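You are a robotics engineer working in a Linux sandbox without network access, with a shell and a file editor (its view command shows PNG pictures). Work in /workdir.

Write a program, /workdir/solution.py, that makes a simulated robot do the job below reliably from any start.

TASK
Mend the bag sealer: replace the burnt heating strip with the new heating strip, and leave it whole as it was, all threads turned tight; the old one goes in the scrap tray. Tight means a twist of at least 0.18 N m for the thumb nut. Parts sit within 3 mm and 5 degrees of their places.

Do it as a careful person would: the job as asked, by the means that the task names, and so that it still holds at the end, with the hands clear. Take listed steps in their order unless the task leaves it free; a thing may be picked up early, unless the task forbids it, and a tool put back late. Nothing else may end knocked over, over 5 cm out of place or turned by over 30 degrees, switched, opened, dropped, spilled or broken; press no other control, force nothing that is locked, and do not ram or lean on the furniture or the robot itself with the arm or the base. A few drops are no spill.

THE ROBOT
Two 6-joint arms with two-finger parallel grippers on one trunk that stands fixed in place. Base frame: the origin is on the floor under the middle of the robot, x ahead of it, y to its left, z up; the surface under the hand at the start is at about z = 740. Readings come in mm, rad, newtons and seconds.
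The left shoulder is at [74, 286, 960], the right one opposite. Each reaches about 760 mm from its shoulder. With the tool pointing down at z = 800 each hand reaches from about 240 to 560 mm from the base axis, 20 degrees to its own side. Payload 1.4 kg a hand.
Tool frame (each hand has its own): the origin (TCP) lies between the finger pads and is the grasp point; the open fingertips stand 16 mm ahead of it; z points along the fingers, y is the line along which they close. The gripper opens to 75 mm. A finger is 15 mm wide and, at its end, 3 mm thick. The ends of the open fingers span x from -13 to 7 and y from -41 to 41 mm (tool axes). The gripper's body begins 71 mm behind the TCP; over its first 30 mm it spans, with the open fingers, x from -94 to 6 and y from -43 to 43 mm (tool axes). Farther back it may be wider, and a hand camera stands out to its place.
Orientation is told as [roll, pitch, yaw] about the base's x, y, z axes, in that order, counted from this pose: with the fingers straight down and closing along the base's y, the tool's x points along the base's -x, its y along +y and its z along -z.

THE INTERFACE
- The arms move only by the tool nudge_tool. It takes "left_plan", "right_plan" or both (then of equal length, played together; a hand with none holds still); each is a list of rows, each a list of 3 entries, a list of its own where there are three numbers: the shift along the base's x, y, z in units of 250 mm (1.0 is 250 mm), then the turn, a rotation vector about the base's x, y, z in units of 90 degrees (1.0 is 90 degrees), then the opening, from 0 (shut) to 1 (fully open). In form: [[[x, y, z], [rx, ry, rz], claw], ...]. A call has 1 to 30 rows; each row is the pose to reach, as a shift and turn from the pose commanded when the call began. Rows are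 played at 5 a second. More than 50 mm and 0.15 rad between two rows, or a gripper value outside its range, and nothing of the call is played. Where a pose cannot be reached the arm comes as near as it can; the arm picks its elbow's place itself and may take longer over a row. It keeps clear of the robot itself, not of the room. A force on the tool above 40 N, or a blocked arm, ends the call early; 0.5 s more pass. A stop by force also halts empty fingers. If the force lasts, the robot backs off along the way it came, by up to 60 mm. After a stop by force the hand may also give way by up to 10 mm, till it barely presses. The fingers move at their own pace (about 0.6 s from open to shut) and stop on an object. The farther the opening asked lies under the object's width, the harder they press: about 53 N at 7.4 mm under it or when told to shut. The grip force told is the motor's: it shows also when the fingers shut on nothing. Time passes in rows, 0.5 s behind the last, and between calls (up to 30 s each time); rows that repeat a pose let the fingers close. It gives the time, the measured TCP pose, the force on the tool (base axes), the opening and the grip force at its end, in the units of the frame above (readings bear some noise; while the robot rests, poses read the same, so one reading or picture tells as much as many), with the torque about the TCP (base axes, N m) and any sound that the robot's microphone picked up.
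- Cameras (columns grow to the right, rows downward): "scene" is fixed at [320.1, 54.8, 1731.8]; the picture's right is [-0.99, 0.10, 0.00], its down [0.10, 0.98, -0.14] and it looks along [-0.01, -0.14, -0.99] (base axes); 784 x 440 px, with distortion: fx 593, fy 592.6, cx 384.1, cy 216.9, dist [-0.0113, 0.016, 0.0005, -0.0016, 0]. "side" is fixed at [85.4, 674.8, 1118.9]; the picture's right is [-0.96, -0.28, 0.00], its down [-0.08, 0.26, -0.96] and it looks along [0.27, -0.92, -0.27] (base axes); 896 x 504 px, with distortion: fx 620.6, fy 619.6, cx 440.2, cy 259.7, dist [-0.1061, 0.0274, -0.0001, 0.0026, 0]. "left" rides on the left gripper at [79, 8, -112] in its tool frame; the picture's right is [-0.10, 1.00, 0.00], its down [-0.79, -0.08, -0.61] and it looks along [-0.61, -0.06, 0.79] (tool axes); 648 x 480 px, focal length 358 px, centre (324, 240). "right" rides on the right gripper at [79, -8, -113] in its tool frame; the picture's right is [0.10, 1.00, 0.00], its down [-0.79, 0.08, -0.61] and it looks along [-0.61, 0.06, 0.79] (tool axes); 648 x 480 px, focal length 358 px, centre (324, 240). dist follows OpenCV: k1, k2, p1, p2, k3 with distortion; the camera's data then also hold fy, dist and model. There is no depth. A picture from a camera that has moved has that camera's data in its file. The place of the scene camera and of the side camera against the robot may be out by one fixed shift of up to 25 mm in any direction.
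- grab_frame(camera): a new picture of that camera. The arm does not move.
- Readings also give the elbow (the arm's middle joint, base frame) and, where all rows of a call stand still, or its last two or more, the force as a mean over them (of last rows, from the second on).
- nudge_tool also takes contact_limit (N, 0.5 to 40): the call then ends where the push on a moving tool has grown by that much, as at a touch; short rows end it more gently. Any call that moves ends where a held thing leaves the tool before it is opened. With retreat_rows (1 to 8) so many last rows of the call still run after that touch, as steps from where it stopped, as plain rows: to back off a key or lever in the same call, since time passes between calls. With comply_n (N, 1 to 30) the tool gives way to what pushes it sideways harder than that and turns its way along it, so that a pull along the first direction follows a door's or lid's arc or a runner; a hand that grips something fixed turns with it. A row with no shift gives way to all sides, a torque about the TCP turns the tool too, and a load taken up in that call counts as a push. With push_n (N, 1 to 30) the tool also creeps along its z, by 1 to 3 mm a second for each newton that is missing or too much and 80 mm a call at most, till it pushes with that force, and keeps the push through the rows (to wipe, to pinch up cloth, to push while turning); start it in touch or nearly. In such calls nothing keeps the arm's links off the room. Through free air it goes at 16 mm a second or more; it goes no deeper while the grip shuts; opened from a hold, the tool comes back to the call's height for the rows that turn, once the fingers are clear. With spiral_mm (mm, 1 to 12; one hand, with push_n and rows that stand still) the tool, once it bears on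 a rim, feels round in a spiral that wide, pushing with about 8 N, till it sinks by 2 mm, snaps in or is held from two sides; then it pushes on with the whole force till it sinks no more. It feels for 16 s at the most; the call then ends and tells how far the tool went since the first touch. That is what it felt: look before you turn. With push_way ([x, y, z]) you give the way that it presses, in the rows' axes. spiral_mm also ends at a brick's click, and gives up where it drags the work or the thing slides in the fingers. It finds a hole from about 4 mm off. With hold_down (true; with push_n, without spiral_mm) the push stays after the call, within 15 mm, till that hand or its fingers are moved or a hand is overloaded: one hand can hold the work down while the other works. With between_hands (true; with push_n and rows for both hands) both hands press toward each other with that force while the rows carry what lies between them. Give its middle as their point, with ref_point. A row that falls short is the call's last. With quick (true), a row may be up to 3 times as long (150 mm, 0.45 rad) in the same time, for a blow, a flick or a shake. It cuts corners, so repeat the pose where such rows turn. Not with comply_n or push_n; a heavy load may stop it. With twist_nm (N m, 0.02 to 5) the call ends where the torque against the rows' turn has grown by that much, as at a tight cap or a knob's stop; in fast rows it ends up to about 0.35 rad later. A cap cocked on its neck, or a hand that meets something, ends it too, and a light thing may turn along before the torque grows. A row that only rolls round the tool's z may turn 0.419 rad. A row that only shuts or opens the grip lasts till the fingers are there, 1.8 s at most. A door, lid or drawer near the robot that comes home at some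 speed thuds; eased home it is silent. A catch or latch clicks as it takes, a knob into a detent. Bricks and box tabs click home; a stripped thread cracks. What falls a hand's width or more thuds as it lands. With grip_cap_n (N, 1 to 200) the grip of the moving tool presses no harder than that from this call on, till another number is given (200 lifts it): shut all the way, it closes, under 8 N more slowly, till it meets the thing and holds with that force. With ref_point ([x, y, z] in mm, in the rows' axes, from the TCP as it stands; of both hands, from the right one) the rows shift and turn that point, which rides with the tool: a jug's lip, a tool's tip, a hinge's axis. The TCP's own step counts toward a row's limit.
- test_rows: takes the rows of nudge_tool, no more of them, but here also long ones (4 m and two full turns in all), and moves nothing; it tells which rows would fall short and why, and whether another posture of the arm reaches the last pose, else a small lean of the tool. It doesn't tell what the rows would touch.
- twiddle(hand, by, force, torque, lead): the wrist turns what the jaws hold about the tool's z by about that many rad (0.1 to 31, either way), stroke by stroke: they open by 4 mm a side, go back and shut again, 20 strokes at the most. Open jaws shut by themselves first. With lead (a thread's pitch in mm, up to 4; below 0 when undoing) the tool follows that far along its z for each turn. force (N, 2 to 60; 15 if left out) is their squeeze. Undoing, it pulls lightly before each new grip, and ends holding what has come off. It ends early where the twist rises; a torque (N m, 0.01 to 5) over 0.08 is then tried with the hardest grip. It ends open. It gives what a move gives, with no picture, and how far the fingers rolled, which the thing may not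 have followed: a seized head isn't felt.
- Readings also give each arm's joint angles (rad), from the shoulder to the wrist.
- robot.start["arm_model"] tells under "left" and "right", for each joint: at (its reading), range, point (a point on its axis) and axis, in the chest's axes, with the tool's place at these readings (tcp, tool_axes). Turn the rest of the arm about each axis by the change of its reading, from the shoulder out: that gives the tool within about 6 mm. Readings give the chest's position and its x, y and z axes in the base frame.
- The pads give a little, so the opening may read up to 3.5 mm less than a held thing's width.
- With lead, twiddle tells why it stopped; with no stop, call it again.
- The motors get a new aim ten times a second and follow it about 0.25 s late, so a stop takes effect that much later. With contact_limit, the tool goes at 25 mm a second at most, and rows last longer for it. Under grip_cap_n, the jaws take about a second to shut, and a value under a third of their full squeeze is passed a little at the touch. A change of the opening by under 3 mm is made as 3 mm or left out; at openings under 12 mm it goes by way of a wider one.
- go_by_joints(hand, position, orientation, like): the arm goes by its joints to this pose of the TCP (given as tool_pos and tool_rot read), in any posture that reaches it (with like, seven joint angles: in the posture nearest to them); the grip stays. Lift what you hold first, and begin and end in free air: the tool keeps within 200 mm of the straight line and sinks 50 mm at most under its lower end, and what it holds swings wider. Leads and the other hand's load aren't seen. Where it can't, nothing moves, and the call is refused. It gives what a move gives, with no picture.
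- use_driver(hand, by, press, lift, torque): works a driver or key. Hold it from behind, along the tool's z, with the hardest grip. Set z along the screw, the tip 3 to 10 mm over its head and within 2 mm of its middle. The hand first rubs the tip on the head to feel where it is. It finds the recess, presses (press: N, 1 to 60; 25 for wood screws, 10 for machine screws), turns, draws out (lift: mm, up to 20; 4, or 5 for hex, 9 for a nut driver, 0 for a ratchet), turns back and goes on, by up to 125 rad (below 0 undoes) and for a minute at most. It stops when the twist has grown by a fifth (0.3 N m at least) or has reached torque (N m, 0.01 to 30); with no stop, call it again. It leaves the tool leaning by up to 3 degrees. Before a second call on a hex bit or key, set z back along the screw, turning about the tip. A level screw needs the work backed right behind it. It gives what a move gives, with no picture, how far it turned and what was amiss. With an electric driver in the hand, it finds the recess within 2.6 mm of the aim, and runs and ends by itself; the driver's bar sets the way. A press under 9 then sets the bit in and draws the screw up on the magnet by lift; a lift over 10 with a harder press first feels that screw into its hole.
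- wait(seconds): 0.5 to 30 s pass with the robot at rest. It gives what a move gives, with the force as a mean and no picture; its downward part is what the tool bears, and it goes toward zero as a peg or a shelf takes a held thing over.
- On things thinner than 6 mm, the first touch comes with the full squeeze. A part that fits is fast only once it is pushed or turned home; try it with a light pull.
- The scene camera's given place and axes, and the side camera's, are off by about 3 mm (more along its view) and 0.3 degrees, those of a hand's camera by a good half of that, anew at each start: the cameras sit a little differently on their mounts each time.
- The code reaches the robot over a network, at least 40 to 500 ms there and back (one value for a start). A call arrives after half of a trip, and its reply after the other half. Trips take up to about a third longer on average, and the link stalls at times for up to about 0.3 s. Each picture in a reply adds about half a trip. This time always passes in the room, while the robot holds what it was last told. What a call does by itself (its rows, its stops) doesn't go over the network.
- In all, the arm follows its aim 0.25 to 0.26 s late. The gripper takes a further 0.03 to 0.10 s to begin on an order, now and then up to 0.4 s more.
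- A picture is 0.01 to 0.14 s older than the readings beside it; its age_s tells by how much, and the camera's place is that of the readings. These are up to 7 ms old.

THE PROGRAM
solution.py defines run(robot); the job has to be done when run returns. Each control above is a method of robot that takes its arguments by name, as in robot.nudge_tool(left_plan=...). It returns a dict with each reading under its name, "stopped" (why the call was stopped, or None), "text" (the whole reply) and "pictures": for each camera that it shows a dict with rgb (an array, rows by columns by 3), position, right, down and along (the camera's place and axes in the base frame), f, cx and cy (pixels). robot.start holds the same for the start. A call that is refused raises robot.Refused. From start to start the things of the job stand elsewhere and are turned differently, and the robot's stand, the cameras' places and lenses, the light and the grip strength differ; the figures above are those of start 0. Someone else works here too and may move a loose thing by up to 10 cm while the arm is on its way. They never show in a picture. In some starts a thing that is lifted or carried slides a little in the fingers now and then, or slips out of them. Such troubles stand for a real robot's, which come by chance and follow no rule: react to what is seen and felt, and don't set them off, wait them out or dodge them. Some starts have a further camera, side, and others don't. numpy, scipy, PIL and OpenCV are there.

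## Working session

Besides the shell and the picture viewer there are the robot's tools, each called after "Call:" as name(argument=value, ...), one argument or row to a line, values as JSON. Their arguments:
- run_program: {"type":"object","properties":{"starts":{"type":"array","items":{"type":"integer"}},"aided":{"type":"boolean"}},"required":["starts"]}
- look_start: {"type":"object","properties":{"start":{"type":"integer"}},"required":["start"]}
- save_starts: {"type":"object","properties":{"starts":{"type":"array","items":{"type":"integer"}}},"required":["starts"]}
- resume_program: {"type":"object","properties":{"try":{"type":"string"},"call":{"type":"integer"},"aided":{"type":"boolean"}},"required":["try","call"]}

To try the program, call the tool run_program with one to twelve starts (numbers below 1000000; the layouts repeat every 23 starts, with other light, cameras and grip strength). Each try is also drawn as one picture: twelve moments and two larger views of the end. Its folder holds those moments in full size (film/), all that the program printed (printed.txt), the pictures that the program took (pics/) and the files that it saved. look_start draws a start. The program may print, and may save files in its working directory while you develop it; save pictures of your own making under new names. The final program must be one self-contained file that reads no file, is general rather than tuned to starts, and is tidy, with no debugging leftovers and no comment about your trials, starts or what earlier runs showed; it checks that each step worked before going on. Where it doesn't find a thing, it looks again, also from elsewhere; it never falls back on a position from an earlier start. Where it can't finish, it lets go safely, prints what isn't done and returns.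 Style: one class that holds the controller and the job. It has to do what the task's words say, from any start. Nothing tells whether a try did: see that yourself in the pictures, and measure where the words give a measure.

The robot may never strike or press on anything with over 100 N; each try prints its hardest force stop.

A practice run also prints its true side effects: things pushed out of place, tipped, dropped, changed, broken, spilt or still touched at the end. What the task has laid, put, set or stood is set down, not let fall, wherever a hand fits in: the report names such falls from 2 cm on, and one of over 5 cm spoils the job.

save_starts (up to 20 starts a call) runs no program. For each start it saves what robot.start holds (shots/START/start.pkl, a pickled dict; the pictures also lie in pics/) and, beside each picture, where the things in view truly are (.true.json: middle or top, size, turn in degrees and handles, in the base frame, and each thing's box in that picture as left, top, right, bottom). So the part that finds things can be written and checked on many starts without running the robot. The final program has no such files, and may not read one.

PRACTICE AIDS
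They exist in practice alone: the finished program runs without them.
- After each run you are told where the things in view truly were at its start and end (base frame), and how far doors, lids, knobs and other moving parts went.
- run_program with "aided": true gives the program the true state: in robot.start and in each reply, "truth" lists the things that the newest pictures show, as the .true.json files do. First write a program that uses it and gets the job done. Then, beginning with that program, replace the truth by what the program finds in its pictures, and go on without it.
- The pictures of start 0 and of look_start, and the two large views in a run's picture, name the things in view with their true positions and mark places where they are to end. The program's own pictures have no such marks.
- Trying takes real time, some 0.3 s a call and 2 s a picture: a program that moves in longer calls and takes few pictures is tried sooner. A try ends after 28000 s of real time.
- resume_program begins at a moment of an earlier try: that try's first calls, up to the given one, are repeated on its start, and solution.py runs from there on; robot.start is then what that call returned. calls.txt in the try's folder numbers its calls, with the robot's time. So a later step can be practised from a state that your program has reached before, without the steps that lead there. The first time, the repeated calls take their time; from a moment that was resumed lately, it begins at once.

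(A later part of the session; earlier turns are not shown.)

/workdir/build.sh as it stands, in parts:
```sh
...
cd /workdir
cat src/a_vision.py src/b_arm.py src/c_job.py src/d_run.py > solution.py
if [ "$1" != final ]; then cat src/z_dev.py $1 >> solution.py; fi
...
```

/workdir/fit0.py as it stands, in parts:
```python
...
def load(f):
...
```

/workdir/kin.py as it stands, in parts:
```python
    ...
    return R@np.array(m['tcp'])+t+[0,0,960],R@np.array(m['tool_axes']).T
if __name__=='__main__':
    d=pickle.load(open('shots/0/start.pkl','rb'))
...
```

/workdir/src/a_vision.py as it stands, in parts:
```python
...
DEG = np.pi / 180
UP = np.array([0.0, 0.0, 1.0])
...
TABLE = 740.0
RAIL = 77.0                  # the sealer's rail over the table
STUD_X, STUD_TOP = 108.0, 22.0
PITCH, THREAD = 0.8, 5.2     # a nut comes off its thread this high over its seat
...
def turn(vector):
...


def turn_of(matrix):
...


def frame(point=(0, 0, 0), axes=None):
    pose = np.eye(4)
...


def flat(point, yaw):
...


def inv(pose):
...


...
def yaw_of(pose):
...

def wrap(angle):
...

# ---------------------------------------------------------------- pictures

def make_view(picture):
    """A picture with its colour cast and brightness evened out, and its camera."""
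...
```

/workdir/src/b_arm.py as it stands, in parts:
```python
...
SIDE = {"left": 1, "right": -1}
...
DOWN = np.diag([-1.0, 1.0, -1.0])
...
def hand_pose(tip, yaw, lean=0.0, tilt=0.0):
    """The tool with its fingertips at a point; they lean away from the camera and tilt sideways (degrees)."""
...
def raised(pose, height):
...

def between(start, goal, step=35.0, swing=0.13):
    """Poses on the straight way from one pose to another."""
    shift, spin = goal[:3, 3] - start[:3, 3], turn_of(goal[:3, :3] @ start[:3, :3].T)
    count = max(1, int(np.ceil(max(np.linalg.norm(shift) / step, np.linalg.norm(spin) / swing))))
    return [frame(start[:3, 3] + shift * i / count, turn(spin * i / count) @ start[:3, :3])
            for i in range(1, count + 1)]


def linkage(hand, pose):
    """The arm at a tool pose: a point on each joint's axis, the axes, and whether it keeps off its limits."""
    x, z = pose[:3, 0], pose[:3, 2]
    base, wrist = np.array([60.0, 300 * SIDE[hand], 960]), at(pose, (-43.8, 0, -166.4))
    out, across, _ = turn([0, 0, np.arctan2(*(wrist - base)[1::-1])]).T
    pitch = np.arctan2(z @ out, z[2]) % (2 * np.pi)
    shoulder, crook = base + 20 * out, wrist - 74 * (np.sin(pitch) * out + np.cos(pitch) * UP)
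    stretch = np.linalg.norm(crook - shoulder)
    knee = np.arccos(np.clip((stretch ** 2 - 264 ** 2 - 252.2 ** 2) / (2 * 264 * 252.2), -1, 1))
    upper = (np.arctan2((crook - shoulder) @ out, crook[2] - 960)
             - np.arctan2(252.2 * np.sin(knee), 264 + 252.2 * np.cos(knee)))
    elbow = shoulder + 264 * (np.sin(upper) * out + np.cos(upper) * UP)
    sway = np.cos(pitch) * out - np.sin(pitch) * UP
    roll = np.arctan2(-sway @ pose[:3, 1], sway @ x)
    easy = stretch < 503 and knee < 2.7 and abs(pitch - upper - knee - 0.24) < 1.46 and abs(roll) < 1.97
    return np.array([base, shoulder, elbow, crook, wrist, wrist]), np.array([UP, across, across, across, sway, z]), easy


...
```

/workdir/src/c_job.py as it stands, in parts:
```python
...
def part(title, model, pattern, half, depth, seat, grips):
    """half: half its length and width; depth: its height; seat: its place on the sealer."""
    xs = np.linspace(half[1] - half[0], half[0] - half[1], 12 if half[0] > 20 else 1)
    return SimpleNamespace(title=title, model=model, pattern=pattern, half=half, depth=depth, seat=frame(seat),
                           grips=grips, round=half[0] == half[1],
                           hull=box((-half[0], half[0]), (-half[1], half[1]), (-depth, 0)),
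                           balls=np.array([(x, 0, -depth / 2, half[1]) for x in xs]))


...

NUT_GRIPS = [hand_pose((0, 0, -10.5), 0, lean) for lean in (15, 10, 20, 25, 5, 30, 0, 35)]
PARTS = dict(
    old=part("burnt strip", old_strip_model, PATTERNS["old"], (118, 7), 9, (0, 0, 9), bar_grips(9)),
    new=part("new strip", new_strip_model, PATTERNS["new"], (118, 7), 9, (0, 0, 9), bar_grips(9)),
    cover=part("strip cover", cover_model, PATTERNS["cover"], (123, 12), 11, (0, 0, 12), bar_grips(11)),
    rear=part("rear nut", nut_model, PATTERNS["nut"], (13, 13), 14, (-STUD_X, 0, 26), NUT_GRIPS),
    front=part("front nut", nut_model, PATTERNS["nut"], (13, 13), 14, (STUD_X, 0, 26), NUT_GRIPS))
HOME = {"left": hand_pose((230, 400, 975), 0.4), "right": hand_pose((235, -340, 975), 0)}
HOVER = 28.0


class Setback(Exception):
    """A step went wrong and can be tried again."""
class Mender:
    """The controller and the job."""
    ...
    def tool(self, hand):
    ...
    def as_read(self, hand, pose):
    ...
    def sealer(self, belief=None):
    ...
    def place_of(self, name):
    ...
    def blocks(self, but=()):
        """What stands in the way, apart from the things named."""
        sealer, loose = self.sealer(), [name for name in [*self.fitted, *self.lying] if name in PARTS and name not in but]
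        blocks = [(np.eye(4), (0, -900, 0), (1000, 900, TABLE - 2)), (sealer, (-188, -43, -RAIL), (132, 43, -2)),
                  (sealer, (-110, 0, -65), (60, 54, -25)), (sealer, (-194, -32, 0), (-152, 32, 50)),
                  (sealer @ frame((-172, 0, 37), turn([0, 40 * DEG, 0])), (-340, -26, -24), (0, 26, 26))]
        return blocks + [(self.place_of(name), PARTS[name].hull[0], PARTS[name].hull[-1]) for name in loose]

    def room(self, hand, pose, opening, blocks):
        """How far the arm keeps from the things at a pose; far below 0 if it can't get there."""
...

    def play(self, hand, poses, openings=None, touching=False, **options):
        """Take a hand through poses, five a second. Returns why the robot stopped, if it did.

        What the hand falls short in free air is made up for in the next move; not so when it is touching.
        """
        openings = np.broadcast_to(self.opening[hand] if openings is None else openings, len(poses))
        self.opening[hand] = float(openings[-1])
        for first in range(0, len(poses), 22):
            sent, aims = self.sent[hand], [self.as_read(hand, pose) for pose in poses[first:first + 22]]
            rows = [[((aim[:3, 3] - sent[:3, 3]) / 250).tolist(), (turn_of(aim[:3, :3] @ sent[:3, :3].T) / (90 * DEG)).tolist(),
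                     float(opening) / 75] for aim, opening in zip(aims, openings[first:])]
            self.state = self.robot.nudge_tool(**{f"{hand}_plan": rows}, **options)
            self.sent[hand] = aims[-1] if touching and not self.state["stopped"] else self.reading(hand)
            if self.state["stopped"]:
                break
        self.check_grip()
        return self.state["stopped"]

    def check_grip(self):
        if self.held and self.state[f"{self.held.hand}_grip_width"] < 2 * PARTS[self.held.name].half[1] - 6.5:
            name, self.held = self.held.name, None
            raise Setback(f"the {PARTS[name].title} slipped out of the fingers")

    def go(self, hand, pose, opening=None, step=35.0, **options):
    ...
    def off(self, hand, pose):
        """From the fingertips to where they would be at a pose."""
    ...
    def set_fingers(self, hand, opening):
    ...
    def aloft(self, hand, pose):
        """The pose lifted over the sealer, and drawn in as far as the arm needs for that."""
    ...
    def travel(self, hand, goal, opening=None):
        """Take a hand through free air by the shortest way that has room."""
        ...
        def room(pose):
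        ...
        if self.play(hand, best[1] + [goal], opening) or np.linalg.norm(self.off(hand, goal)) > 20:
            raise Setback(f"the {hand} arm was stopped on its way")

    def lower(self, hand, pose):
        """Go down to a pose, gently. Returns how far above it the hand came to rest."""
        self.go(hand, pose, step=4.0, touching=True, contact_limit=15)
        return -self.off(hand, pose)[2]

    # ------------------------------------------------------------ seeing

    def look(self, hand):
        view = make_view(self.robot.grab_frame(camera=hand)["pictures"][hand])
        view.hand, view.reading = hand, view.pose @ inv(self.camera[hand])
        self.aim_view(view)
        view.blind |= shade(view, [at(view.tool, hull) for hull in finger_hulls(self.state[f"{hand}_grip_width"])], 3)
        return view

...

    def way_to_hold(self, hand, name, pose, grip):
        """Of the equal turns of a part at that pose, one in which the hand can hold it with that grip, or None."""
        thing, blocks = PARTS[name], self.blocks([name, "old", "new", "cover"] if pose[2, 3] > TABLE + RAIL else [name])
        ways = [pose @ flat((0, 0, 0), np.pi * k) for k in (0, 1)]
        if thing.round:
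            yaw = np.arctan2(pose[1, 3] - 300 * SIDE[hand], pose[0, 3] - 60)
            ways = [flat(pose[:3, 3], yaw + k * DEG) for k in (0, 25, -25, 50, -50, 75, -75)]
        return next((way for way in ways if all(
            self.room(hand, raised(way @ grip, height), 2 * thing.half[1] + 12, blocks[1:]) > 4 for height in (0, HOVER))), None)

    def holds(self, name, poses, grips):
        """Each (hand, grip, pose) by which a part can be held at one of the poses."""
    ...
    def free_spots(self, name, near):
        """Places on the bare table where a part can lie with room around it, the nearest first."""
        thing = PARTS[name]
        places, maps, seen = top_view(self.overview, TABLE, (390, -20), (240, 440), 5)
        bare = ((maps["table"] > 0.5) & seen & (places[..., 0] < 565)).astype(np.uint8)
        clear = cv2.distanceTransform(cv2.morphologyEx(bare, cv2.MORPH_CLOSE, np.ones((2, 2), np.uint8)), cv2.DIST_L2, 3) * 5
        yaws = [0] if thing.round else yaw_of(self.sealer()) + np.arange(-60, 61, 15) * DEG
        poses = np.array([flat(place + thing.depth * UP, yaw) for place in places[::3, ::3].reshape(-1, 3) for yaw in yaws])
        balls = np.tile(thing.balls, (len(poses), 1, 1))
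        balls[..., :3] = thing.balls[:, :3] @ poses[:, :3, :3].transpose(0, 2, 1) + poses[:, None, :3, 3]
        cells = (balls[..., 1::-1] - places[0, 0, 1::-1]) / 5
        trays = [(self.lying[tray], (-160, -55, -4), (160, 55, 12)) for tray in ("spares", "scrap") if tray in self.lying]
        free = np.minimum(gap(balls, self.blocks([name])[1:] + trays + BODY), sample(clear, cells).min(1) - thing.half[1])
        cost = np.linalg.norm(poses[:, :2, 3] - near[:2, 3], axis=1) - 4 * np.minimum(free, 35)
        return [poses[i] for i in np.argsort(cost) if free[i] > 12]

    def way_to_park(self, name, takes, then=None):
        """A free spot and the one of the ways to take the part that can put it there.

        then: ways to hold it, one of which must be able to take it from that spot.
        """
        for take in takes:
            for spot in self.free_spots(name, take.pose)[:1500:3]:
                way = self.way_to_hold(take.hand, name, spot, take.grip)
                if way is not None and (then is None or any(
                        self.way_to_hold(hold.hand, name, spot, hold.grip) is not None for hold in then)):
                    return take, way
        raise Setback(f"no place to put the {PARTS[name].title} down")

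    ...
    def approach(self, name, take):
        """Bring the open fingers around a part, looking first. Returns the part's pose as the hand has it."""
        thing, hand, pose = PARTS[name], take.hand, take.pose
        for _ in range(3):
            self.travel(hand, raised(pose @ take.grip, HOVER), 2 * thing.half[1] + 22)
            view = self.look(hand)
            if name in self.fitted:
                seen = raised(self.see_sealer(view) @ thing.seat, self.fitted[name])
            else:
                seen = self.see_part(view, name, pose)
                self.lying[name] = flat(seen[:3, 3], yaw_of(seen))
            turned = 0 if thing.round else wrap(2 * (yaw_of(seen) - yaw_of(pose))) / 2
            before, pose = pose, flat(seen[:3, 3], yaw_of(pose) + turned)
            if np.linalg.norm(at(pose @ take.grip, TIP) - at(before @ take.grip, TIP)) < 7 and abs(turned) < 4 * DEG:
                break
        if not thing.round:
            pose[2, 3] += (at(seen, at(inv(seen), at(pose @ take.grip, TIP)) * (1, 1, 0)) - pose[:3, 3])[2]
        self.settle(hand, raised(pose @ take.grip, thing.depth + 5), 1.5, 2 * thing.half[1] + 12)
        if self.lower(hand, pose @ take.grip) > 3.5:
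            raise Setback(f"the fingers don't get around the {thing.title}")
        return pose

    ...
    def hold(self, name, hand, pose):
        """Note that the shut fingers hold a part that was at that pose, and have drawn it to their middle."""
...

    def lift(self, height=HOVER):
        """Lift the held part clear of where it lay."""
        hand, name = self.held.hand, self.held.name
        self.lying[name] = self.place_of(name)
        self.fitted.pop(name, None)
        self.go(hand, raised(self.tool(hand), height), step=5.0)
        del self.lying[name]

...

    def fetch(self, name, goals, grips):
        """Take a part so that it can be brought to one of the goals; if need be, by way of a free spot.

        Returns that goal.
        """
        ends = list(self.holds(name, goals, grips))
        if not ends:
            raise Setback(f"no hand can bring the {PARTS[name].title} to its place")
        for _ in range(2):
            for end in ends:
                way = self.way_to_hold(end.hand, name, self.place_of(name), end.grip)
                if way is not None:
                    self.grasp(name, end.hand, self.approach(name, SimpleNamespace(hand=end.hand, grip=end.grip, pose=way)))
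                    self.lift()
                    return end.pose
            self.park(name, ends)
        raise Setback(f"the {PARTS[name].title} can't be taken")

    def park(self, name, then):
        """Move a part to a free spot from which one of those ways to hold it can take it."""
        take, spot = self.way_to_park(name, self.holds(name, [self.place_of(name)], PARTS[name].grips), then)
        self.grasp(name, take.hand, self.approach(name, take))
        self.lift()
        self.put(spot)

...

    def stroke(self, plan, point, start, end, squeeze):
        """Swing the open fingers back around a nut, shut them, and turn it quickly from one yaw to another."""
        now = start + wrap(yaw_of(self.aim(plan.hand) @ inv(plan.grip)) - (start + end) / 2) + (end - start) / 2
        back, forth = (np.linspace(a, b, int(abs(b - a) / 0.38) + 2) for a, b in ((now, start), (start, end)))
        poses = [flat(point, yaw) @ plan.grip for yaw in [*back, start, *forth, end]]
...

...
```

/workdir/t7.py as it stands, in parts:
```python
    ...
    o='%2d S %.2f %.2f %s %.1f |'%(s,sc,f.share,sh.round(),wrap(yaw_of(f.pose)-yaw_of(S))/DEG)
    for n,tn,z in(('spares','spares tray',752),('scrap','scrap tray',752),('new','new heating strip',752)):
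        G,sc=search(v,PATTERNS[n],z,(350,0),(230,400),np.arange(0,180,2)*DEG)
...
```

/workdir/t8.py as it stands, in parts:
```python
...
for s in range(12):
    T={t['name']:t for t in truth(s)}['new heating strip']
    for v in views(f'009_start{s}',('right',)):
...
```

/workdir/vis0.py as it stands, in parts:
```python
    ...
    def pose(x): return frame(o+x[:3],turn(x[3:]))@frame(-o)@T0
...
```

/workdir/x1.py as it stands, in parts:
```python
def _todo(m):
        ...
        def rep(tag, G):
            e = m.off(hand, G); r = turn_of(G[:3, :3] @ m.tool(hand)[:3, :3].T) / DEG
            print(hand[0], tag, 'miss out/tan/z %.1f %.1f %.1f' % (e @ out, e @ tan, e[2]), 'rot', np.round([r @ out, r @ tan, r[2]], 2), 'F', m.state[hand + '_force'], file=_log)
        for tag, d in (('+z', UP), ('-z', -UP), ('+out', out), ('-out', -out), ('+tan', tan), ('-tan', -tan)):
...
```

```bash
cd /workdir && for s in 20 14 31; do grep miss runs/014_start$s/log.txt | sed 's/miss out\/tan\/z//; s/rot.*//' > /tmp/m$s; done; paste /tmp/m20 /tmp/m14 /tmp/m31 | column -t -s$'\t'; grep miss runs/014_start20/log.txt | head -12 | sed 's/miss out\/tan\/z//'
```

```text
l +z  -0.7 1.2 0.7 rot [0.17 0.13 0.27] F [-1.1, 0.3, 0.6]
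l -z  -0.2 1.4 3.1 rot [ 0.17 -0.22  0.26] F [0.1, -0.2, 0.3]
l +out  0.6 1.8 1.4 rot [0.22 0.13 0.39] F [0.0, 1.6, -1.1]
l -out  1.3 1.3 5.1 rot [ 0.22 -0.62  0.34] F [0.1, -1.0, 0.2]
l +tan  0.0 2.7 3.7 rot [-0.06 -0.39  0.44] F [-2.3, 2.0, -0.3]
l -tan  -0.1 0.4 2.3 rot [ 0.11 -0.33  0.36] F [1.2, 0.4, 0.7]
l same  0.7 -0.1 4.1 rot [ 0.11 -0.62  0.36] F [0.7, -0.6, 1.0]
l   down  0.8 0.6 3.5 rot [ 0.11 -0.62  0.36] F [0.9, 0.4, -0.2]
l same  1.5 0.4 5.3 rot [ 0.22 -0.68  0.39] F [1.0, -0.3, 0.1]
l   down  0.5 1.1 3.6 rot [ 0.22 -0.5   0.39] F [0.8, -0.7, -0.4]
l same  0.8 -0.6 3.8 rot [ 0.11 -0.62  0.36] F [0.3, -0.4, 0.4]
l   down  0.5 -0.1 4.5 rot [ 0.11 -0.62  0.36] F [1.2, -0.5, 0.4]bash: column: command not found
```

```bash
cd /workdir && paste /tmp/m20 /tmp/m14 /tmp/m31
```

```text
l +z  -0.7 1.2 0.7 	l +z  0.7 2.4 3.5 	l +z  -3.1 1.1 -0.1 
l -z  -0.2 1.4 3.1 	l -z  1.7 2.2 3.7 	l -z  -2.0 1.9 3.5 
l +out  0.6 1.8 1.4 	l +out  0.0 1.7 -0.0 	l +out  -2.3 2.0 -0.6 
l -out  1.3 1.3 5.1 	l -out  2.1 2.5 5.5 	l -out  -0.1 1.4 4.2 
l +tan  0.0 2.7 3.7 	l +tan  1.1 2.6 3.6 	l +tan  -1.6 3.5 0.5 
l -tan  -0.1 0.4 2.3 	l -tan  0.6 1.8 3.8 	l -tan  -0.5 1.7 2.1 
l same  0.7 -0.1 4.1 	l same  1.3 0.7 3.8 	l same  -0.6 2.3 4.3 
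l   down  0.8 0.6 3.5 	l   down  1.1 1.1 3.8 	l   down  -0.7 2.4 5.0 
l same  1.5 0.4 5.3 	l same  0.1 0.2 1.4 	l same  -0.8 1.3 0.3 
l   down  0.5 1.1 3.6 	l   down  -0.6 1.3 1.2 	l   down  -0.6 2.4 3.1 
l same  0.8 -0.6 3.8 	l same  1.7 0.5 6.6 	l same  0.0 0.8 4.7 
l   down  0.5 -0.1 4.5 	l   down  1.2 0.7 5.1 	l   down  -1.4 0.8 2.7 
l same  0.5 -0.7 4.8 	l same  -0.3 0.1 2.7 	l same  0.5 1.0 4.9 
l   down  1.5 0.6 4.9 	l   down  1.7 -0.1 4.0 	l   down  0.4 1.7 6.2 
l same  -0.4 0.7 0.8 	l same  0.8 0.3 0.8 	l same  0.1 1.0 4.4 
l   down  1.2 1.4 4.3 	l   down  0.0 0.4 0.5 	l   down  -0.9 0.6 3.7 
l same  0.9 1.0 4.4 	l same  1.2 1.0 3.3 	l same  -0.6 1.1 1.8 
l   down  0.8 1.2 4.1 	l   down  0.9 2.0 3.0 	l   down  -0.3 2.4 4.4 
l same  1.1 0.2 3.7 	l same  -0.1 -0.2 1.5 	l same  0.5 1.2 4.5 
l   down  0.1 0.3 2.7 	l   down  -0.9 0.5 1.2 	l   down  0.6 2.2 3.7 
r +z  -0.1 -1.7 3.4 	r +z  -0.8 0.4 2.5 	r +z  1.0 -1.9 4.6 
r -z  -1.3 -1.9 -0.0 	r -z  -1.9 0.6 -0.9 	r -z  -0.1 -0.7 -1.1 
r +out  -1.9 -3.0 -1.2 	r +out  -0.7 0.1 1.5 	r +out  -0.3 -2.1 0.2 
r -out  -1.4 -2.2 2.0 	r -out  -0.7 -0.0 2.9 	r -out  1.1 -1.7 3.8 
r +tan  -1.2 -1.6 2.1 	r +tan  -0.6 2.1 2.0 	r +tan  0.8 -1.5 3.7 
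r -tan  -0.9 -2.7 2.1 	r -tan  -1.0 -0.1 1.8 	r -tan  1.1 -2.7 4.0 
r same  -0.4 -2.2 0.3 	r same  -0.6 0.2 0.1 	r same  0.2 -2.7 -0.9 
r   down  -2.2 -2.0 -3.0 	r   down  -0.9 0.7 -1.7 	r   down  -1.4 -2.5 -2.4 
r same  -0.8 -2.0 0.5 	r same  -0.9 0.3 0.8 	r same  0.6 -1.8 -0.2 
r   down  -2.0 -1.8 -2.5 	r   down  -1.8 0.8 -1.4 	r   down  0.3 -1.5 -2.1 
r same  -1.5 -3.2 -1.9 	r same  -1.5 -1.2 -0.2 	r same  0.7 -3.0 -2.2 
r   down  -2.2 -2.7 -3.3 	r   down  -0.4 -0.7 -0.5 	r   down  0.3 -2.8 -2.3 
r same  -2.7 -3.1 -1.8 	r same  -1.8 0.1 0.5 	r same  1.4 -3.1 1.3 
r   down  -0.6 -2.7 -1.1 	r   down  -1.0 0.3 -0.4 	r   down  0.2 -3.0 -1.0 
r same  -2.1 -3.7 -2.1 	r same  -1.7 0.8 -0.4 	r same  0.7 -1.9 0.1 
r   down  -2.3 -3.8 -2.4 	r   down  0.2 0.2 1.0 	r   down  0.3 -1.7 -1.7 
r same  -1.8 -2.5 -0.8 	r same  -0.8 -0.5 1.2 	r same  1.4 -4.0 -0.1 
r   down  -1.5 -2.2 -1.9 	r   down  -1.5 -0.5 -1.2 	r   down  0.6 -3.1 -1.1 
r same  -0.3 -3.7 0.7 	r same  -0.8 -0.2 0.7 	r same  0.8 -3.7 0.1 
r   down  -1.3 -2.6 -1.3 	r   down  -1.9 0.8 -1.4 	r   down  -0.3 -2.5 -1.6 
```

```bash
cd /workdir && grep -v '^ *File\|^    ' runs/013_start16/log.txt | tail -n 44 | cut -c1-190
```

```text
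 194.3 #65   nudge r n13 d[0.  0.  0.2] r[-0. -0.  0.] {'quick': True} -> [471.6, -200.2, 852.0] F[1.7, 0.0, 0.9] M[0.09, -0.11, -0.04] w23.8 59N 
 198.0 #66   nudge r n13 d[0.  0.  0.2] r[-0. -0.  0.] {'quick': True} -> [472.8, -199.7, 851.4] F[0.2, -1.2, 2.3] M[0.25, 0.2, -0.01] w23.8 60N 
 201.7 #67   nudge r n13 d[0.  0.  0.2] r[-0. -0.  0.] {'quick': True} -> [472.3, -200.6, 851.3] F[-0.4, -0.4, 0.2] M[0.01, 0.05, 0.01] w24.1 60N 
 205.3 #68   nudge r n13 d[0.  0.  0.2] r[-0. -0.  0.] {'quick': True} -> [473.3, -199.9, 850.8] F[-0.2, -0.1, 1.2] M[0.14, 0.05, -0.05] w24.3 59N 
 209.0 #69   nudge r n13 d[0.  0.  0.2] r[-0. -0.  0.] {'quick': True} -> [472.0, -200.6, 852.5] F[-1.2, -0.2, -0.3] M[0.08, -0.02, -0.04] w24.1 60N 
 212.7 #70   nudge r n13 d[0.  0.  0.2] r[-0. -0.  0.] {'quick': True} -> [472.8, -200.5, 851.9] F[0.5, -1.1, 1.7] M[0.15, 0.0, -0.02] w23.8 59N 
 216.4 #71   nudge r n13 d[0.  0.  0.2] r[-0. -0.  0.] {'quick': True} -> [472.1, -200.8, 852.3] F[-0.3, -0.1, 1.5] M[0.03, -0.05, -0.03] w23.8 59N 
 220.1 #72   nudge r n13 d[0.  0.  0.2] r[-0. -0.  0.] {'quick': True} -> [472.1, -200.0, 852.8] F[1.3, 0.0, 1.2] M[0.21, 0.22, -0.01] w24.0 59N 
 223.7 #73   nudge r n13 d[0.  0.  0.2] r[-0. -0.  0.] {'quick': True} -> [472.7, -200.3, 852.8] F[-0.1, 1.0, 2.4] M[-0.09, 0.03, -0.04] w24.3 59N 
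 227.3 #74   nudge r n13 d[0.  0.  0.2] r[-0. -0.  0.] {'quick': True} -> [472.7, -200.0, 852.6] F[-0.2, -1.5, 1.4] M[0.08, -0.01, -0.05] w24.3 59N 
 231.0 #75   nudge r n13 d[0.  0.  0.2] r[-0. -0.  0.] {'quick': True} -> [472.0, -200.8, 853.0] F[0.2, -0.2, 2.5] M[0.0, 0.08, -0.01] w24.1 58N 
 234.6 #76   nudge r n13 d[0.  0.  0.2] r[-0. -0.  0.] {'quick': True} -> [473.3, -200.0, 852.4] F[0.1, -1.1, 1.3] M[0.17, 0.03, -0.01] w23.8 59N 
 236.3 #77   nudge r n5 d[0. 0. 9.] r[0. 0. 0.]  -> [473.3, -200.1, 852.7] F[0.6, 0.2, -4.9] M[0.11, 0.04, 0.0] w23.8 59N 
 237.3 #78   nudge r n2 d[-0. -0. -9.] r[ 0.  0. -0.]  -> [473.3, -199.9, 852.3] F[-0.1, 1.2, 0.6] M[0.0, 0.03, 0.02] w23.8 59N 
 241.1 #79   nudge r n13 d[-0.  -0.   0.2] r[-0. -0. -0.] {'quick': True} -> [472.5, -200.7, 854.1] F[-0.5, 0.0, 2.9] M[0.01, -0.01, -0.04] w23.7 53N 
 242.7 #80   nudge r n5 d[0. 0. 9.] r[0. 0. 0.]  -> [471.6, -200.3, 857.8] F[-0.7, 1.2, -0.2] M[-0.04, 0.01, 0.0] w23.7 54N 
 244.2 #81   nudge r n4 d[0. 0. 6.] r[-0. -0.  0.]  -> [472.1, -200.4, 863.8] F[-1.5, -0.4, -1.7] M[0.04, -0.01, -0.01] w23.7 54N 
 245.2 #82   nudge r n2 d[-0.4 -0.3 13. ] r[-0.2 -0.  -5. ]  -> [472.0, -199.3, 877.6] F[1.4, -0.2, 0.4] M[0.06, -0.04, 0.03] w23.7 54N 
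 245.2 #82 > put
 247.6 #83   nudge r n8 d[-91.8 -43.4 -89.2] r[ 0.7  0.2 21.4]  -> [380.1, -241.2, 793.2] F[0.4, -0.1, 0.0] M[-0.05, -0.01, 0.04] w23.7 54N 
 247.6 #84 > see_held
 247.6 #84   locate 15 nut_model span 0 share 0.75 chg [ 0.52  0.01 -1.04 -0.08 -1.14  0.  ] sd [0.44 0.1  0.46 0.71 0.94 0.01]
 247.6 #84    held [-1.4  0.   9.4] [-179.5  -13.1  179.9]
 249.1 #85   nudge r n3 d[ -0.1  -1.6 -17.7] r[-0.5  1.7  0.4]  -> [379.0, -243.6, 774.1] F[-0.5, -0.4, 0.5] M[-0.01, 0.02, 0.03] w23.7 54N 
 250.7 #86   nudge r n5 d[  1.    0.7 -15.7] r[-0.1 -0.2 -0.1] {'contact_limit': 15} -> [382.2, -243.0, 760.5] F[0.2, 0.5, 3.5] M[0.04, -0.04, -0.03] w23.7 54N 
 252.0 #87   nudge r n3 d[0. 0. 0.] r[0. 0. 0.]  -> [382.3, -243.4, 760.5] F[0.8, -0.8, 0.1] M[0.02, 0.0, -0.01] w35.7 0N 
 253.5 #88   nudge r n4 d[ 2.4 -0.5 30.2] r[0.2 0.1 0. ]  -> [381.9, -244.9, 783.9] F[-0.5, -0.4, -1.6] M[-0.01, -0.01, -0.03] w35.7 0N 
 253.5 #88 CHECKPOINT put 88
 253.5 #88 CHECKPOINT unscrew 88
 253.5 #88 > park cover
 253.5 #88 > way_to_park cover
 253.5 #88    spot left [405. 305. 751.] [ 0.   0.  -8.2] cpu 1.92
 253.5 #88 > approach cover
 257.9 #89   nudge r n9 d[-153.1  -95.9  209.7] r[ -4.4  12.4 -35.8]  -> [231.2, -341.4, 996.6] F[-2.4, -0.5, -1.1] M[0.0, -0.04, -0.1] w35.7 0N 
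 261.6 #90   nudge l n15 d[ 172.5 -439.  -124.2] r[ -3.8 -10.1 -91.2]  -> [410.2, -40.6, 873.3] F[-1.5, 0.7, 0.3] M[-0.02, -0.02, -0.01] w46.2 0N 
 261.6 #91 > see_sealer
 261.6 #91   locate 16 sealer_model span 8 share 0.95 chg [-0.44  1.79 -0.21 -0.23  0.5   0.24] sd [0.07 0.02 0.16 0.12 0.07 0.02]
 261.6 #91    belief [ 2.06  0.74 -0.43  1.74  0.76 -0.13  1.02 -0.59  0.68 -2.55  0.27  0.93] [441.68 -90.78 111.66] resid [-0.23  0.44  0.34 -0.14  0.35  0.19]
 263.3 #92   nudge l n3 d[ -0.1  -2.5 -17. ] r[ 0.4  0.4 -0. ]  -> [411.1, -43.3, 856.7] F[-1.1, 0.8, -0.3] M[0.03, 0.03, 0.01] w36.1 0N 
 265.1 #93   nudge l n6 d[ -0.9   0.2 -16.3] r[-0.1 -0.1  0.3] {'contact_limit': 15} -> [410.0, -43.0, 837.6] F[0.0, 0.1, 0.6] M[0.03, 0.03, 0.01] w36.1 0N 
 266.6 #94   nudge l n3 d[-0.  0.  0.] r[-0.  0. -0.]  -> [410.1, -42.8, 837.5] F[0.1, 0.1, 1.0] M[0.03, 0.01, 0.0] w33.8 59N 
 266.6 #94 !! SETBACK park the fingers missed the strip cover
Traceback (most recent call last):
<run_path>.Setback: the fingers missed the strip cover
```

```bash
cd /workdir && python - <<'EOF'
s=open('src/c_job.py').read()
def rep(a,b,n=1):
    global s
    assert s.count(a)>=1,a
    s=s.replace(a,b)
def between(a,b,new):
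    global s
    i=s.index(a); j=s.index(b,i) if b else len(s)
    s=s[:i]+new+s[j:]
rep('''grips=grips, round=half[0] == half[1],''','''grips=grips, round=half[0] == half[1], opening=37 if half[0] == half[1] else min(2 * half[1] + 11, 32),''')
rep("NUT_GRIPS = [hand_pose((0, 0, -10.5), 0, lean)","NUT_GRIPS = [hand_pose((0, 0, 5 * np.sin(lean * DEG) - 10), 0, lean)")
rep("HOVER = 28.0\n","HOVER, OVER_STUDS = 28.0, 42.0\n")
between("    def play(self, hand","    def check_grip",'''    def play(self, hand, poses, openings=None, touching=False, **options):
        """Take a hand through poses, five a second. Returns why the robot stopped, if it did.

        What the hand falls short in free air is made up for from the next move on: wholly after a
        long move, where it is sag, and in part after a short one, where it is mostly friction.
        """
        openings = np.broadcast_to(self.opening[hand] if openings is None else openings, len(poses))
        self.opening[hand] = float(openings[-1])
        for first in range(0, len(poses), 22):
            sent, aims = self.sent[hand], [self.as_read(hand, pose) for pose in poses[first:first + 22]]
            steps = [step_to(sent, aim) for aim in aims]
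            rows = [[(step[:3] / 250).tolist(), (step[3:] / (90 * DEG)).tolist(), float(opening) / 75]
                    for step, opening in zip(steps, openings[first:])]
            self.state = self.robot.nudge_tool(**{f"{hand}_plan": rows}, **options)
            share = 1 if self.state["stopped"] else 0 if touching else min(1, 0.4 + np.linalg.norm(steps[-1][:3]) / 120)
            self.sent[hand] = stepped(aims[-1], share * step_to(aims[-1], self.reading(hand)))
            if self.state["stopped"]:
                break
        self.check_grip()
        return self.state["stopped"]

''')
between("    def lower(self, hand","    # ------------------------------------------------------------ seeing",'''    def lower(self, hand, pose):
        """Go down to a pose, pressing with a few newtons at most. Returns how far above it the hand came to rest."""
        extra = 0
        for _ in range(3):
            self.go(hand, raised(pose, -extra), step=4.0, touching=True, contact_limit=15)
            above = -self.off(hand, pose)[2]
            if above < 1.8 or extra >= 8:
                break
            extra = min(8, extra + above)
        return above

''')
rep('''                  (sealer @ frame((-172, 0, 37), turn([0, 40 * DEG, 0])), (-340, -26, -24), (0, 26, 26))]
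''','''                  (sealer @ frame((-172, 0, 37), turn([0, 40 * DEG, 0])), (-340, -26, -24), (0, 26, 26))]
        if not but:
            blocks += [(sealer, (x - 3, -3, 0), (x + 3, 3, STUD_TOP)) for x in (-STUD_X, STUD_X)]
''')
rep('''        return next((way for way in ways if all(
            self.room(hand, raised(way @ grip, height), 2 * thing.half[1] + 12, blocks[1:]) > 4 for height in (0, HOVER))), None)''',
'''        return next((way for way in ways if all(self.room(hand, raised(way @ grip, height), thing.opening, blocks[1:]) > 4
                                                for height in (0, self.hover(name, pose)))), None)''')
rep('''    def way_to_hold(self, hand''','''    def hover(self, name, pose):
        """How high a part has to be over that pose to be carried freely."""
        return OVER_STUDS if pose[2, 3] > TABLE + RAIL and not PARTS[name].round else HOVER

    def way_to_hold(self, hand''')
rep('''        yaws = [0] if thing.round else yaw_of(self.sealer()) + np.arange(-60, 61, 15) * DEG
        poses = np.array([flat(place + thing.depth * UP, yaw) for place in places[::3, ::3].reshape(-1, 3) for yaw in yaws])''',
'''        yaws, apart = ([0], 3) if thing.round else (yaw_of(self.sealer()) + np.arange(-90, 90, 15) * DEG, 5)
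        poses = np.array([flat(place + thing.depth * UP, yaw) for place in places[::apart, ::apart].reshape(-1, 3) for yaw in yaws])''')
rep("self.free_spots(name, take.pose)[:1500:3]","self.free_spots(name, take.pose)")
rep("self.travel(hand, raised(pose @ take.grip, HOVER), 2 * thing.half[1] + 22)","self.travel(hand, raised(pose @ take.grip, HOVER), thing.opening + 8)")
rep("1.5, 2 * thing.half[1] + 12)","1.8, thing.opening)")
rep("if self.lower(hand, pose @ take.grip) > 3.5:","if self.lower(hand, pose @ take.grip) > 3:")
between("    def lift(self","    def fetch",'''    def lift(self):
        """Lift the held part clear of where it lay."""
        hand, name = self.held.hand, self.held.name
        self.lying[name] = self.place_of(name)
        self.fitted.pop(name, None)
        self.go(hand, raised(self.tool(hand), self.hover(name, self.lying[name])), step=4.0)
        del self.lying[name]

    def put(self, pose):
        """Set the held part down at a pose."""
        hand, name = self.held.hand, self.held.name
        self.travel(hand, raised(pose @ inv(self.held.pose), HOVER))
        self.see_held(self.look(hand))
        goal = pose @ inv(self.held.pose)
        self.go(hand, raised(goal, 14), step=12.0)
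        if self.lower(hand, raised(goal, -1)) > 7:
            raise Setback(f"something is under the {PARTS[name].title}")
        self.lying[name] = pose
        self.let_go()

    def let_go(self):
        hand, thing, self.held = self.held.hand, PARTS[self.held.name], None
        self.play(hand, [self.tool(hand)] * 2, None, True)
        self.set_fingers(hand, thing.opening)
        self.go(hand, raised(self.tool(hand), HOVER), step=10.0)

''')
between("    def fetch","    def park",'''    def fetch(self, name, ends):
        """Take a part in one of the given ways to hold it at its goal; if need be, by way of a free spot.

        Returns that way.
        """
        if not ends:
            raise Setback(f"no hand can bring the {PARTS[name].title} to its place")
        for _ in range(2):
            for end in ends:
                way = self.way_to_hold(end.hand, name, self.place_of(name), end.grip)
                if way is not None:
                    self.grasp(name, end.hand, self.approach(name, SimpleNamespace(hand=end.hand, grip=end.grip, pose=way)))
                    self.lift()
                    return end
            self.park(name, ends)
        raise Setback(f"the {PARTS[name].title} can't be taken")

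''')
between("    def stroke(self, plan",None,'''    def swing(self, plan, point, yaw, opening, pace=0.22, **options):
        """Set the fingers, then turn the hand about a nut's axis to a yaw, by so many radians a row."""
        middle = (plan.low + plan.high) / 2
        now = middle + wrap(yaw_of(self.aim(plan.hand) @ inv(plan.grip)) - middle)
        yaws = np.linspace(now, yaw, int(abs(yaw - now) / pace) + 2)[1:]
        poses = [self.aim(plan.hand)] + [flat(point, each) @ plan.grip for each in [*yaws, yaw]]
        stopped = self.play(plan.hand, poses, opening, opening < 26, quick=pace > 0.14, **options)
        if opening < 26 and self.state[f"{plan.hand}_grip_width"] < 21:
            raise Setback("the fingers missed the nut")
        return stopped

    def comes_off(self, hand):
        """Pull lightly at the gripped nut, and tell whether it has left its stud."""
        before, aim = self.tool(hand), self.aim(hand)
        for pull, rise in ((10, 2.5), (18, 9)):
            self.go(hand, raised(aim, pull), step=2.5, touching=True)
            if -self.off(hand, before)[2] < rise:
                self.go(hand, aim, step=4.0, touching=True)
                return False
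        return True

    def unscrew(self, name):
        """Turn a nut off its stud and put it on the table."""
        plan = self.plan_turning(name)
        hand, thing = plan.hand, PARTS[name]
        _, spot = self.way_to_park(name, [plan])
        point = self.approach(name, plan)[:3, 3]
        for _ in range(60):
            self.swing(plan, point, plan.low, thing.opening)
            rise = min(PITCH * (plan.high - plan.low) / (2 * np.pi), THREAD - self.fitted[name])
            self.fitted[name] += rise
            point = point + rise * UP
            self.swing(plan, point, plan.high, 17)
            before = self.tool(hand)
            if self.fitted[name] > THREAD - 0.4 and self.comes_off(hand):
                self.hold(name, hand, self.tool(hand) @ inv(before) @ flat(point, plan.high))
                del self.fitted[name]
                self.go(hand, raised(plan.pose @ plan.grip, HOVER + THREAD))
                return self.put(spot)
        raise Setback(f"the {thing.title} doesn't come off")
''')
open('src/c_job.py','w').write(s)
s=open('src/b_arm.py').read()
between("def between(","def linkage",'''def step_to(start, goal):
    """The shift and the turn, along and about the base's axes, from one pose to another."""
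    return np.r_[goal[:3, 3] - start[:3, 3], turn_of(goal[:3, :3] @ start[:3, :3].T)]


def stepped(pose, step):
    return frame(pose[:3, 3] + step[:3], turn(step[3:]) @ pose[:3, :3])


def between(start, goal, pace=35.0):
    """Poses on the straight way from one pose to another."""
    step = step_to(start, goal)
    count = max(1, int(np.ceil(max(np.linalg.norm(step[:3]) / pace, np.linalg.norm(step[3:]) / 0.13))))
    return [stepped(start, step * i / count) for i in range(1, count + 1)]


''')
open('src/b_arm.py','w').write(s)
EOF
cat > src/d_run.py <<'EOF'

    def run(self):
        self.survey()
        self.unscrew("front")
        self.unscrew("rear")
        self.park("cover", self.ways_to_fit("cover"))
        tray = self.lying["scrap"]
        self.put(self.fetch("old", list(self.holds("old", [tray @ frame((0, 0, 9))], PARTS["old"].grips[:5]))).pose)
        self.fetch("new", self.ways_to_fit("new"))

    def ways_to_fit(self, name):
        return list(self.holds(name, [self.sealer() @ PARTS[name].seat], PARTS[name].grips[:3]))


def run(robot):
    Mender(robot).run()
EOF
cat > fake.py <<'EOF'
"""Dry run of the planning with a kinematic stand-in for the robot (dev only)."""
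import sys, pickle, json, glob, time, numpy as np
from types import SimpleNamespace as NS
src=''.join(open('/workdir/src/'+f).read() for f in ('a_vision.py','b_arm.py','c_job.py','d_run.py'))
S=NS(); G={}; exec(compile(src,'sol','exec'),G); globals().update(G)
def truth(s):
    d={}
    for f in glob.glob(f'/workdir/shots/{s}/**/*.true.json',recursive=True):
        for t in json.load(open(f))['things']:
            if 'centre' in t: d.setdefault(t['name'],t)
    return d
class Fake(Mender):
    def __init__(self,s):
        st=pickle.load(open(f'/workdir/shots/{s}/start.pkl','rb')); self.now={}
        self.state=st
        self.now={h:Mender.reading(self,h) for h in SIDE}
        Mender.__init__(self,NS(start=st)); self.T=truth(s); self.notes=[]; self.rows=0
    def reading(self,h): return self.now[h]
    def play(self,hand,poses,openings=None,touching=False,**o):
        openings=np.broadcast_to(self.opening[hand] if openings is None else openings,len(poses)); self.opening[hand]=float(openings[-1])
        for p in poses:
            if not linkage(hand,p)[2]: self.notes.append('limit'); break
        self.now[hand]=self.sent[hand]=poses[-1]; self.rows+=len(poses)+3.5
        self.state=dict(self.state); self.state[f'{hand}_grip_width']=max(self.opening[hand],self.width)
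    width=24
    def grasp(self,name,hand,pose): self.width=2*PARTS[name].half[1]-1; Mender.grasp(self,name,hand,pose); self.width=24; self.notes.append(f'{name}:{hand[0]}{np.degrees(np.arccos(-self.tool(hand)[2,2])):.0f}')
    def check_grip(self): pass
    def look(self,hand): return None
    def see_sealer(self,v,span=8): return self.sealer()
    def see_part(self,v,name,guess): return guess
    def see_held(self,v): pass
    def comes_off(self,hand): return True
    def plan_turning(self,name):
        p=Mender.plan_turning(self,name); self.notes.append(f'{name}:{p.hand[0]}{np.degrees(np.arccos(-p.grip[2,2])):.0f}/{np.degrees(p.high-p.low):.0f}'); return p
    def put(self,pose): self.notes.append('->(%.0f,%.0f,%.0f)'%(*pose[:2,3],np.degrees(yaw_of(pose)))); Mender.put(self,pose)
    def look_over(self):
        for h in SIDE: self.play(h,[HOME[h]])
        v=make_view(self.robot.start['pictures']['scene']); v.rgb[:]=150; self.overview=v
    def survey(self):
        self.look_over(); T=self.T; c=T['strip cover']
        self.belief[12:]=*c['centre'][:2],np.radians(c['yaw']+180)
        for k,n in (('spares','spares tray'),('scrap','scrap tray')): self.lying[k]=flat((*T[n]['centre'][:2],744),np.radians(T[n]['yaw']))
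        n=T['new heating strip']; self.lying['new']=flat((*n['centre'][:2],n['centre'][2]+4.5),np.radians(n['yaw']))
if __name__=='__main__':
    for s in (map(int,sys.argv[1:]) if sys.argv[1:] else range(23)):
        m=Fake(s); t=time.process_time()
        try: m.run(); r='ok'
        except Setback as e: r='SETBACK '+str(e)
        print(s,r,' '.join(m.notes),'t%.0f cpu%.0f'%(m.rows*.2,time.process_time()-t),flush=True)
EOF
(python fake.py 0 1 2 3 4 5 6 7 8 9 10 11 > /tmp/f1 2>&1 & python fake.py 12 13 14 15 16 17 18 19 20 21 22 > /tmp/f2 2>&1; wait); cat /tmp/f1 /tmp/f2
```

```text
0 ok front:l25/138 ->(405,35,-38) rear:r0/120 ->(360,-250,84) cover:r0 ->(300,-10,143) old:r0 ->(326,146,-6) new:r0 t317 cpu1
1 ok front:l15/138 ->(495,140,-20) rear:r0/125 ->(345,-280,79) cover:r0 ->(375,40,96) old:l20 ->(383,282,6) new:r0 t321 cpu2
2 ok front:l15/138 ->(450,140,-22) rear:r10/95 ->(345,-160,76) cover:r0 ->(350,15,77) old:l10 ->(366,228,19) new:r0 t328 cpu1
3 ok front:l20/138 ->(420,80,-31) rear:r10/95 ->(345,-280,79) cover:r0 ->(375,-85,82) old:l30 ->(400,315,7) old:l0 ->(377,194,-0) new:r0 t347 cpu4
4 ok front:l15/138 ->(375,125,-29) rear:r0/130 ->(525,-145,-57) cover:r0 ->(350,-35,83) old:l0 ->(344,268,-2) new:r0 t320 cpu2
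5 ok front:l15/138 ->(450,170,-18) rear:r10/95 ->(345,-130,81) cover:r0 ->(350,15,76) old:l0 ->(391,277,-3) new:r0 t327 cpu2
6 SETBACK no free way for the right hand front:l25/138 ->(405,20,-39) rear:r0/125 ->(525,-235,-42) cover:r0 ->(350,-335,1) t271 cpu1
7 ok front:r15/138 ->(480,20,37) rear:r0/125 ->(495,-310,-26) cover:r0 ->(375,-110,67) old:r0 ->(364,136,15) new:r0 t305 cpu1
8 ok front:l15/138 ->(435,155,-21) rear:r10/95 ->(390,-160,98) cover:r0 ->(375,-260,-15) old:l10 ->(383,276,4) new:r0 t329 cpu2
9 SETBACK no free way for the right hand front:l15/138 ->(375,35,-15) rear:r10/95 ->(525,-220,85) cover:r0 ->(325,-385,-9) t280 cpu2
10 SETBACK no free way for the right hand front:r15/138 ->(465,35,65) rear:r10/95 ->(390,-340,68) cover:r0 ->(400,-410,-12) t278 cpu1
11 ok front:l15/138 ->(345,80,12) rear:r15/90 ->(375,-205,17) cover:r0 ->(325,-160,96) old:l10 ->(525,65,-99) old:l0 ->(337,185,-12) new:r0 t351 cpu3
12 SETBACK no free way for the right hand front:l15/138 ->(360,35,-16) rear:r0/130 ->(495,-205,-38) cover:r0 ->(300,-360,31) t271 cpu2
13 ok front:l15/138 ->(360,20,7) rear:r10/90 ->(390,-205,91) cover:r0 ->(325,-35,115) old:l20 ->(385,193,5) new:r0 t335 cpu2
14 SETBACK no free way for the right hand front:l35/100 limit limit limit limit limit ->(465,35,-33) rear:r0/130 ->(420,-70,83) cover:r0 ->(350,-310,-20) t283 cpu1
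15 ok front:r15/138 ->(435,50,43) rear:r10/95 ->(510,-250,81) cover:r0 ->(525,-85,96) old:r0 ->(325,-35,96) old:l0 ->(341,165,19) new:r0 t345 cpu2
16 SETBACK no free way for the right hand front:l15/138 ->(480,50,-6) rear:r15/90 ->(390,-250,84) cover:r0 ->(400,-360,6) t286 cpu2
17 SETBACK no free way for the right hand front:l15/138 ->(525,125,-21) rear:r10/95 ->(360,-205,93) cover:r0 ->(400,-260,6) t282 cpu2
18 ok front:r15/138 ->(435,-10,-12) rear:r15/90 ->(360,-310,-2) cover:r0 ->(350,-160,83) old:r0 ->(336,150,3) new:r0 t324 cpu2
19 ok front:r15/138 ->(495,-10,34) rear:r10/95 ->(345,-310,73) cover:r0 ->(375,-135,80) old:r0 ->(361,126,6) new:r10 t317 cpu1
20 ok front:r25/110 ->(510,20,-15) rear:r10/95 ->(450,-385,-87) cover:r0 ->(350,15,28) old:r0 ->(250,-185,73) old:l0 ->(433,180,-18) new:r0 t363 cpu3
21 ok front:l15/138 ->(375,35,-65) rear:r10/95 ->(405,-205,90) cover:r0 ->(325,-60,98) old:l20 ->(425,240,-7) old:l0 ->(347,146,-0) new:r0 t346 cpu3
22 ok front:l15/138 ->(480,155,-19) rear:r10/95 ->(375,-145,76) cover:r0 ->(375,40,90) old:l20 ->(550,140,-90) old:l0 ->(338,276,9) new:r0 t346 cpu2
```

```bash
cd /workdir && cat > t9.py <<'EOF'
import sys
from fake import *
np.set_printoptions(suppress=True,precision=1)
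def pp(T): return '%s %s' % (T[:3, 3].round(1), (Rotation.from_matrix(T[:3, :3]@DOWN).as_euler('xyz') / DEG).round(1))
class F(Fake):
    def travel(self,hand,goal,opening=None):
        try: Fake.travel(self,hand,goal,opening)
        except Setback:
            now=self.aim(hand); print(hand,'from',pp(now),'to',pp(goal),self.held and self.held.name)
            up,over=self.aloft(hand,now),self.aloft(hand,goal); print(pp(up),pp(over))
            for a,b in ((now,up),(up,over),(over,goal)):
                print([round(self.room(hand,p,32,self.blocks())) for p in between(a,b,15)])
            raise
for s in map(int,sys.argv[1:]):
    try: F(s).run()
    except Setback as e: print(s,e)
EOF
python t9.py 6 9 14 17
```

```text
right from [ 455. -158.  878.] [ 0.  0. 76.] to [ 284.  -336.2  786. ] [0. 0. 1.] cover
[ 455. -158.  898.] [ 0.  0. 76.] [ 284.  -336.2  898. ] [0. 0. 1.]
[47, 57]
[49, 45, 43, 31, 19, 11, 10, 11, 13, 11, 13, 6, 5, 6, -7, -11, -10]
[-10, -10, -10, -10, -6, 4, 6, 6]
6 no free way for the right hand
right from [ 432.7 -171.2  878. ] [ 0.  0. 81.] to [ 259.8 -374.7  786. ] [ 0.  0. -9.] cover
[ 432.7 -171.2  898. ] [ 0.  0. 81.] [ 259.8 -374.7  898. ] [ 0.  0. -9.]
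[47, 57]
[49, 45, 42, 30, 18, 11, 13, 14, 14, 14, 10, 7, 9, -3, -9, -9, 1, 11]
[11, 11, 11, 11, 11, 11, 14, 20]
9 no free way for the right hand
right from [ 493.4 -160.   878. ] [ 0.  0. 70.] to [ 288.  -287.4  786. ] [  0.   0. -20.] cover
[ 493.4 -160.   898. ] [ 0.  0. 70.] [ 288.  -287.4  898. ] [  0.   0. -20.]
[47, 57]
[50, 45, 45, 35, 25, 20, 23, 26, 26, 28, 23, 22, 19, 9, 8, 11, 21]
[21, 21, 21, 21, 21, 21, 21, 21]
14 no free way for the right hand
right from [451.9 -59.6 878. ] [ 0.  0. 96.] to [ 334.4 -266.9  786. ] [0. 0. 6.] cover
[451.9 -59.6 898. ] [ 0.  0. 96.] [ 334.4 -266.9  898. ] [0. 0. 6.]
[47, 57]
[49, 45, 43, 31, 20, 17, 20, 23, 21, 21, 15, 17, 7, -2, 0, 11]
[11, 11, 11, 11, 11, 11, 11, 11]
17 no free way for the right hand
```

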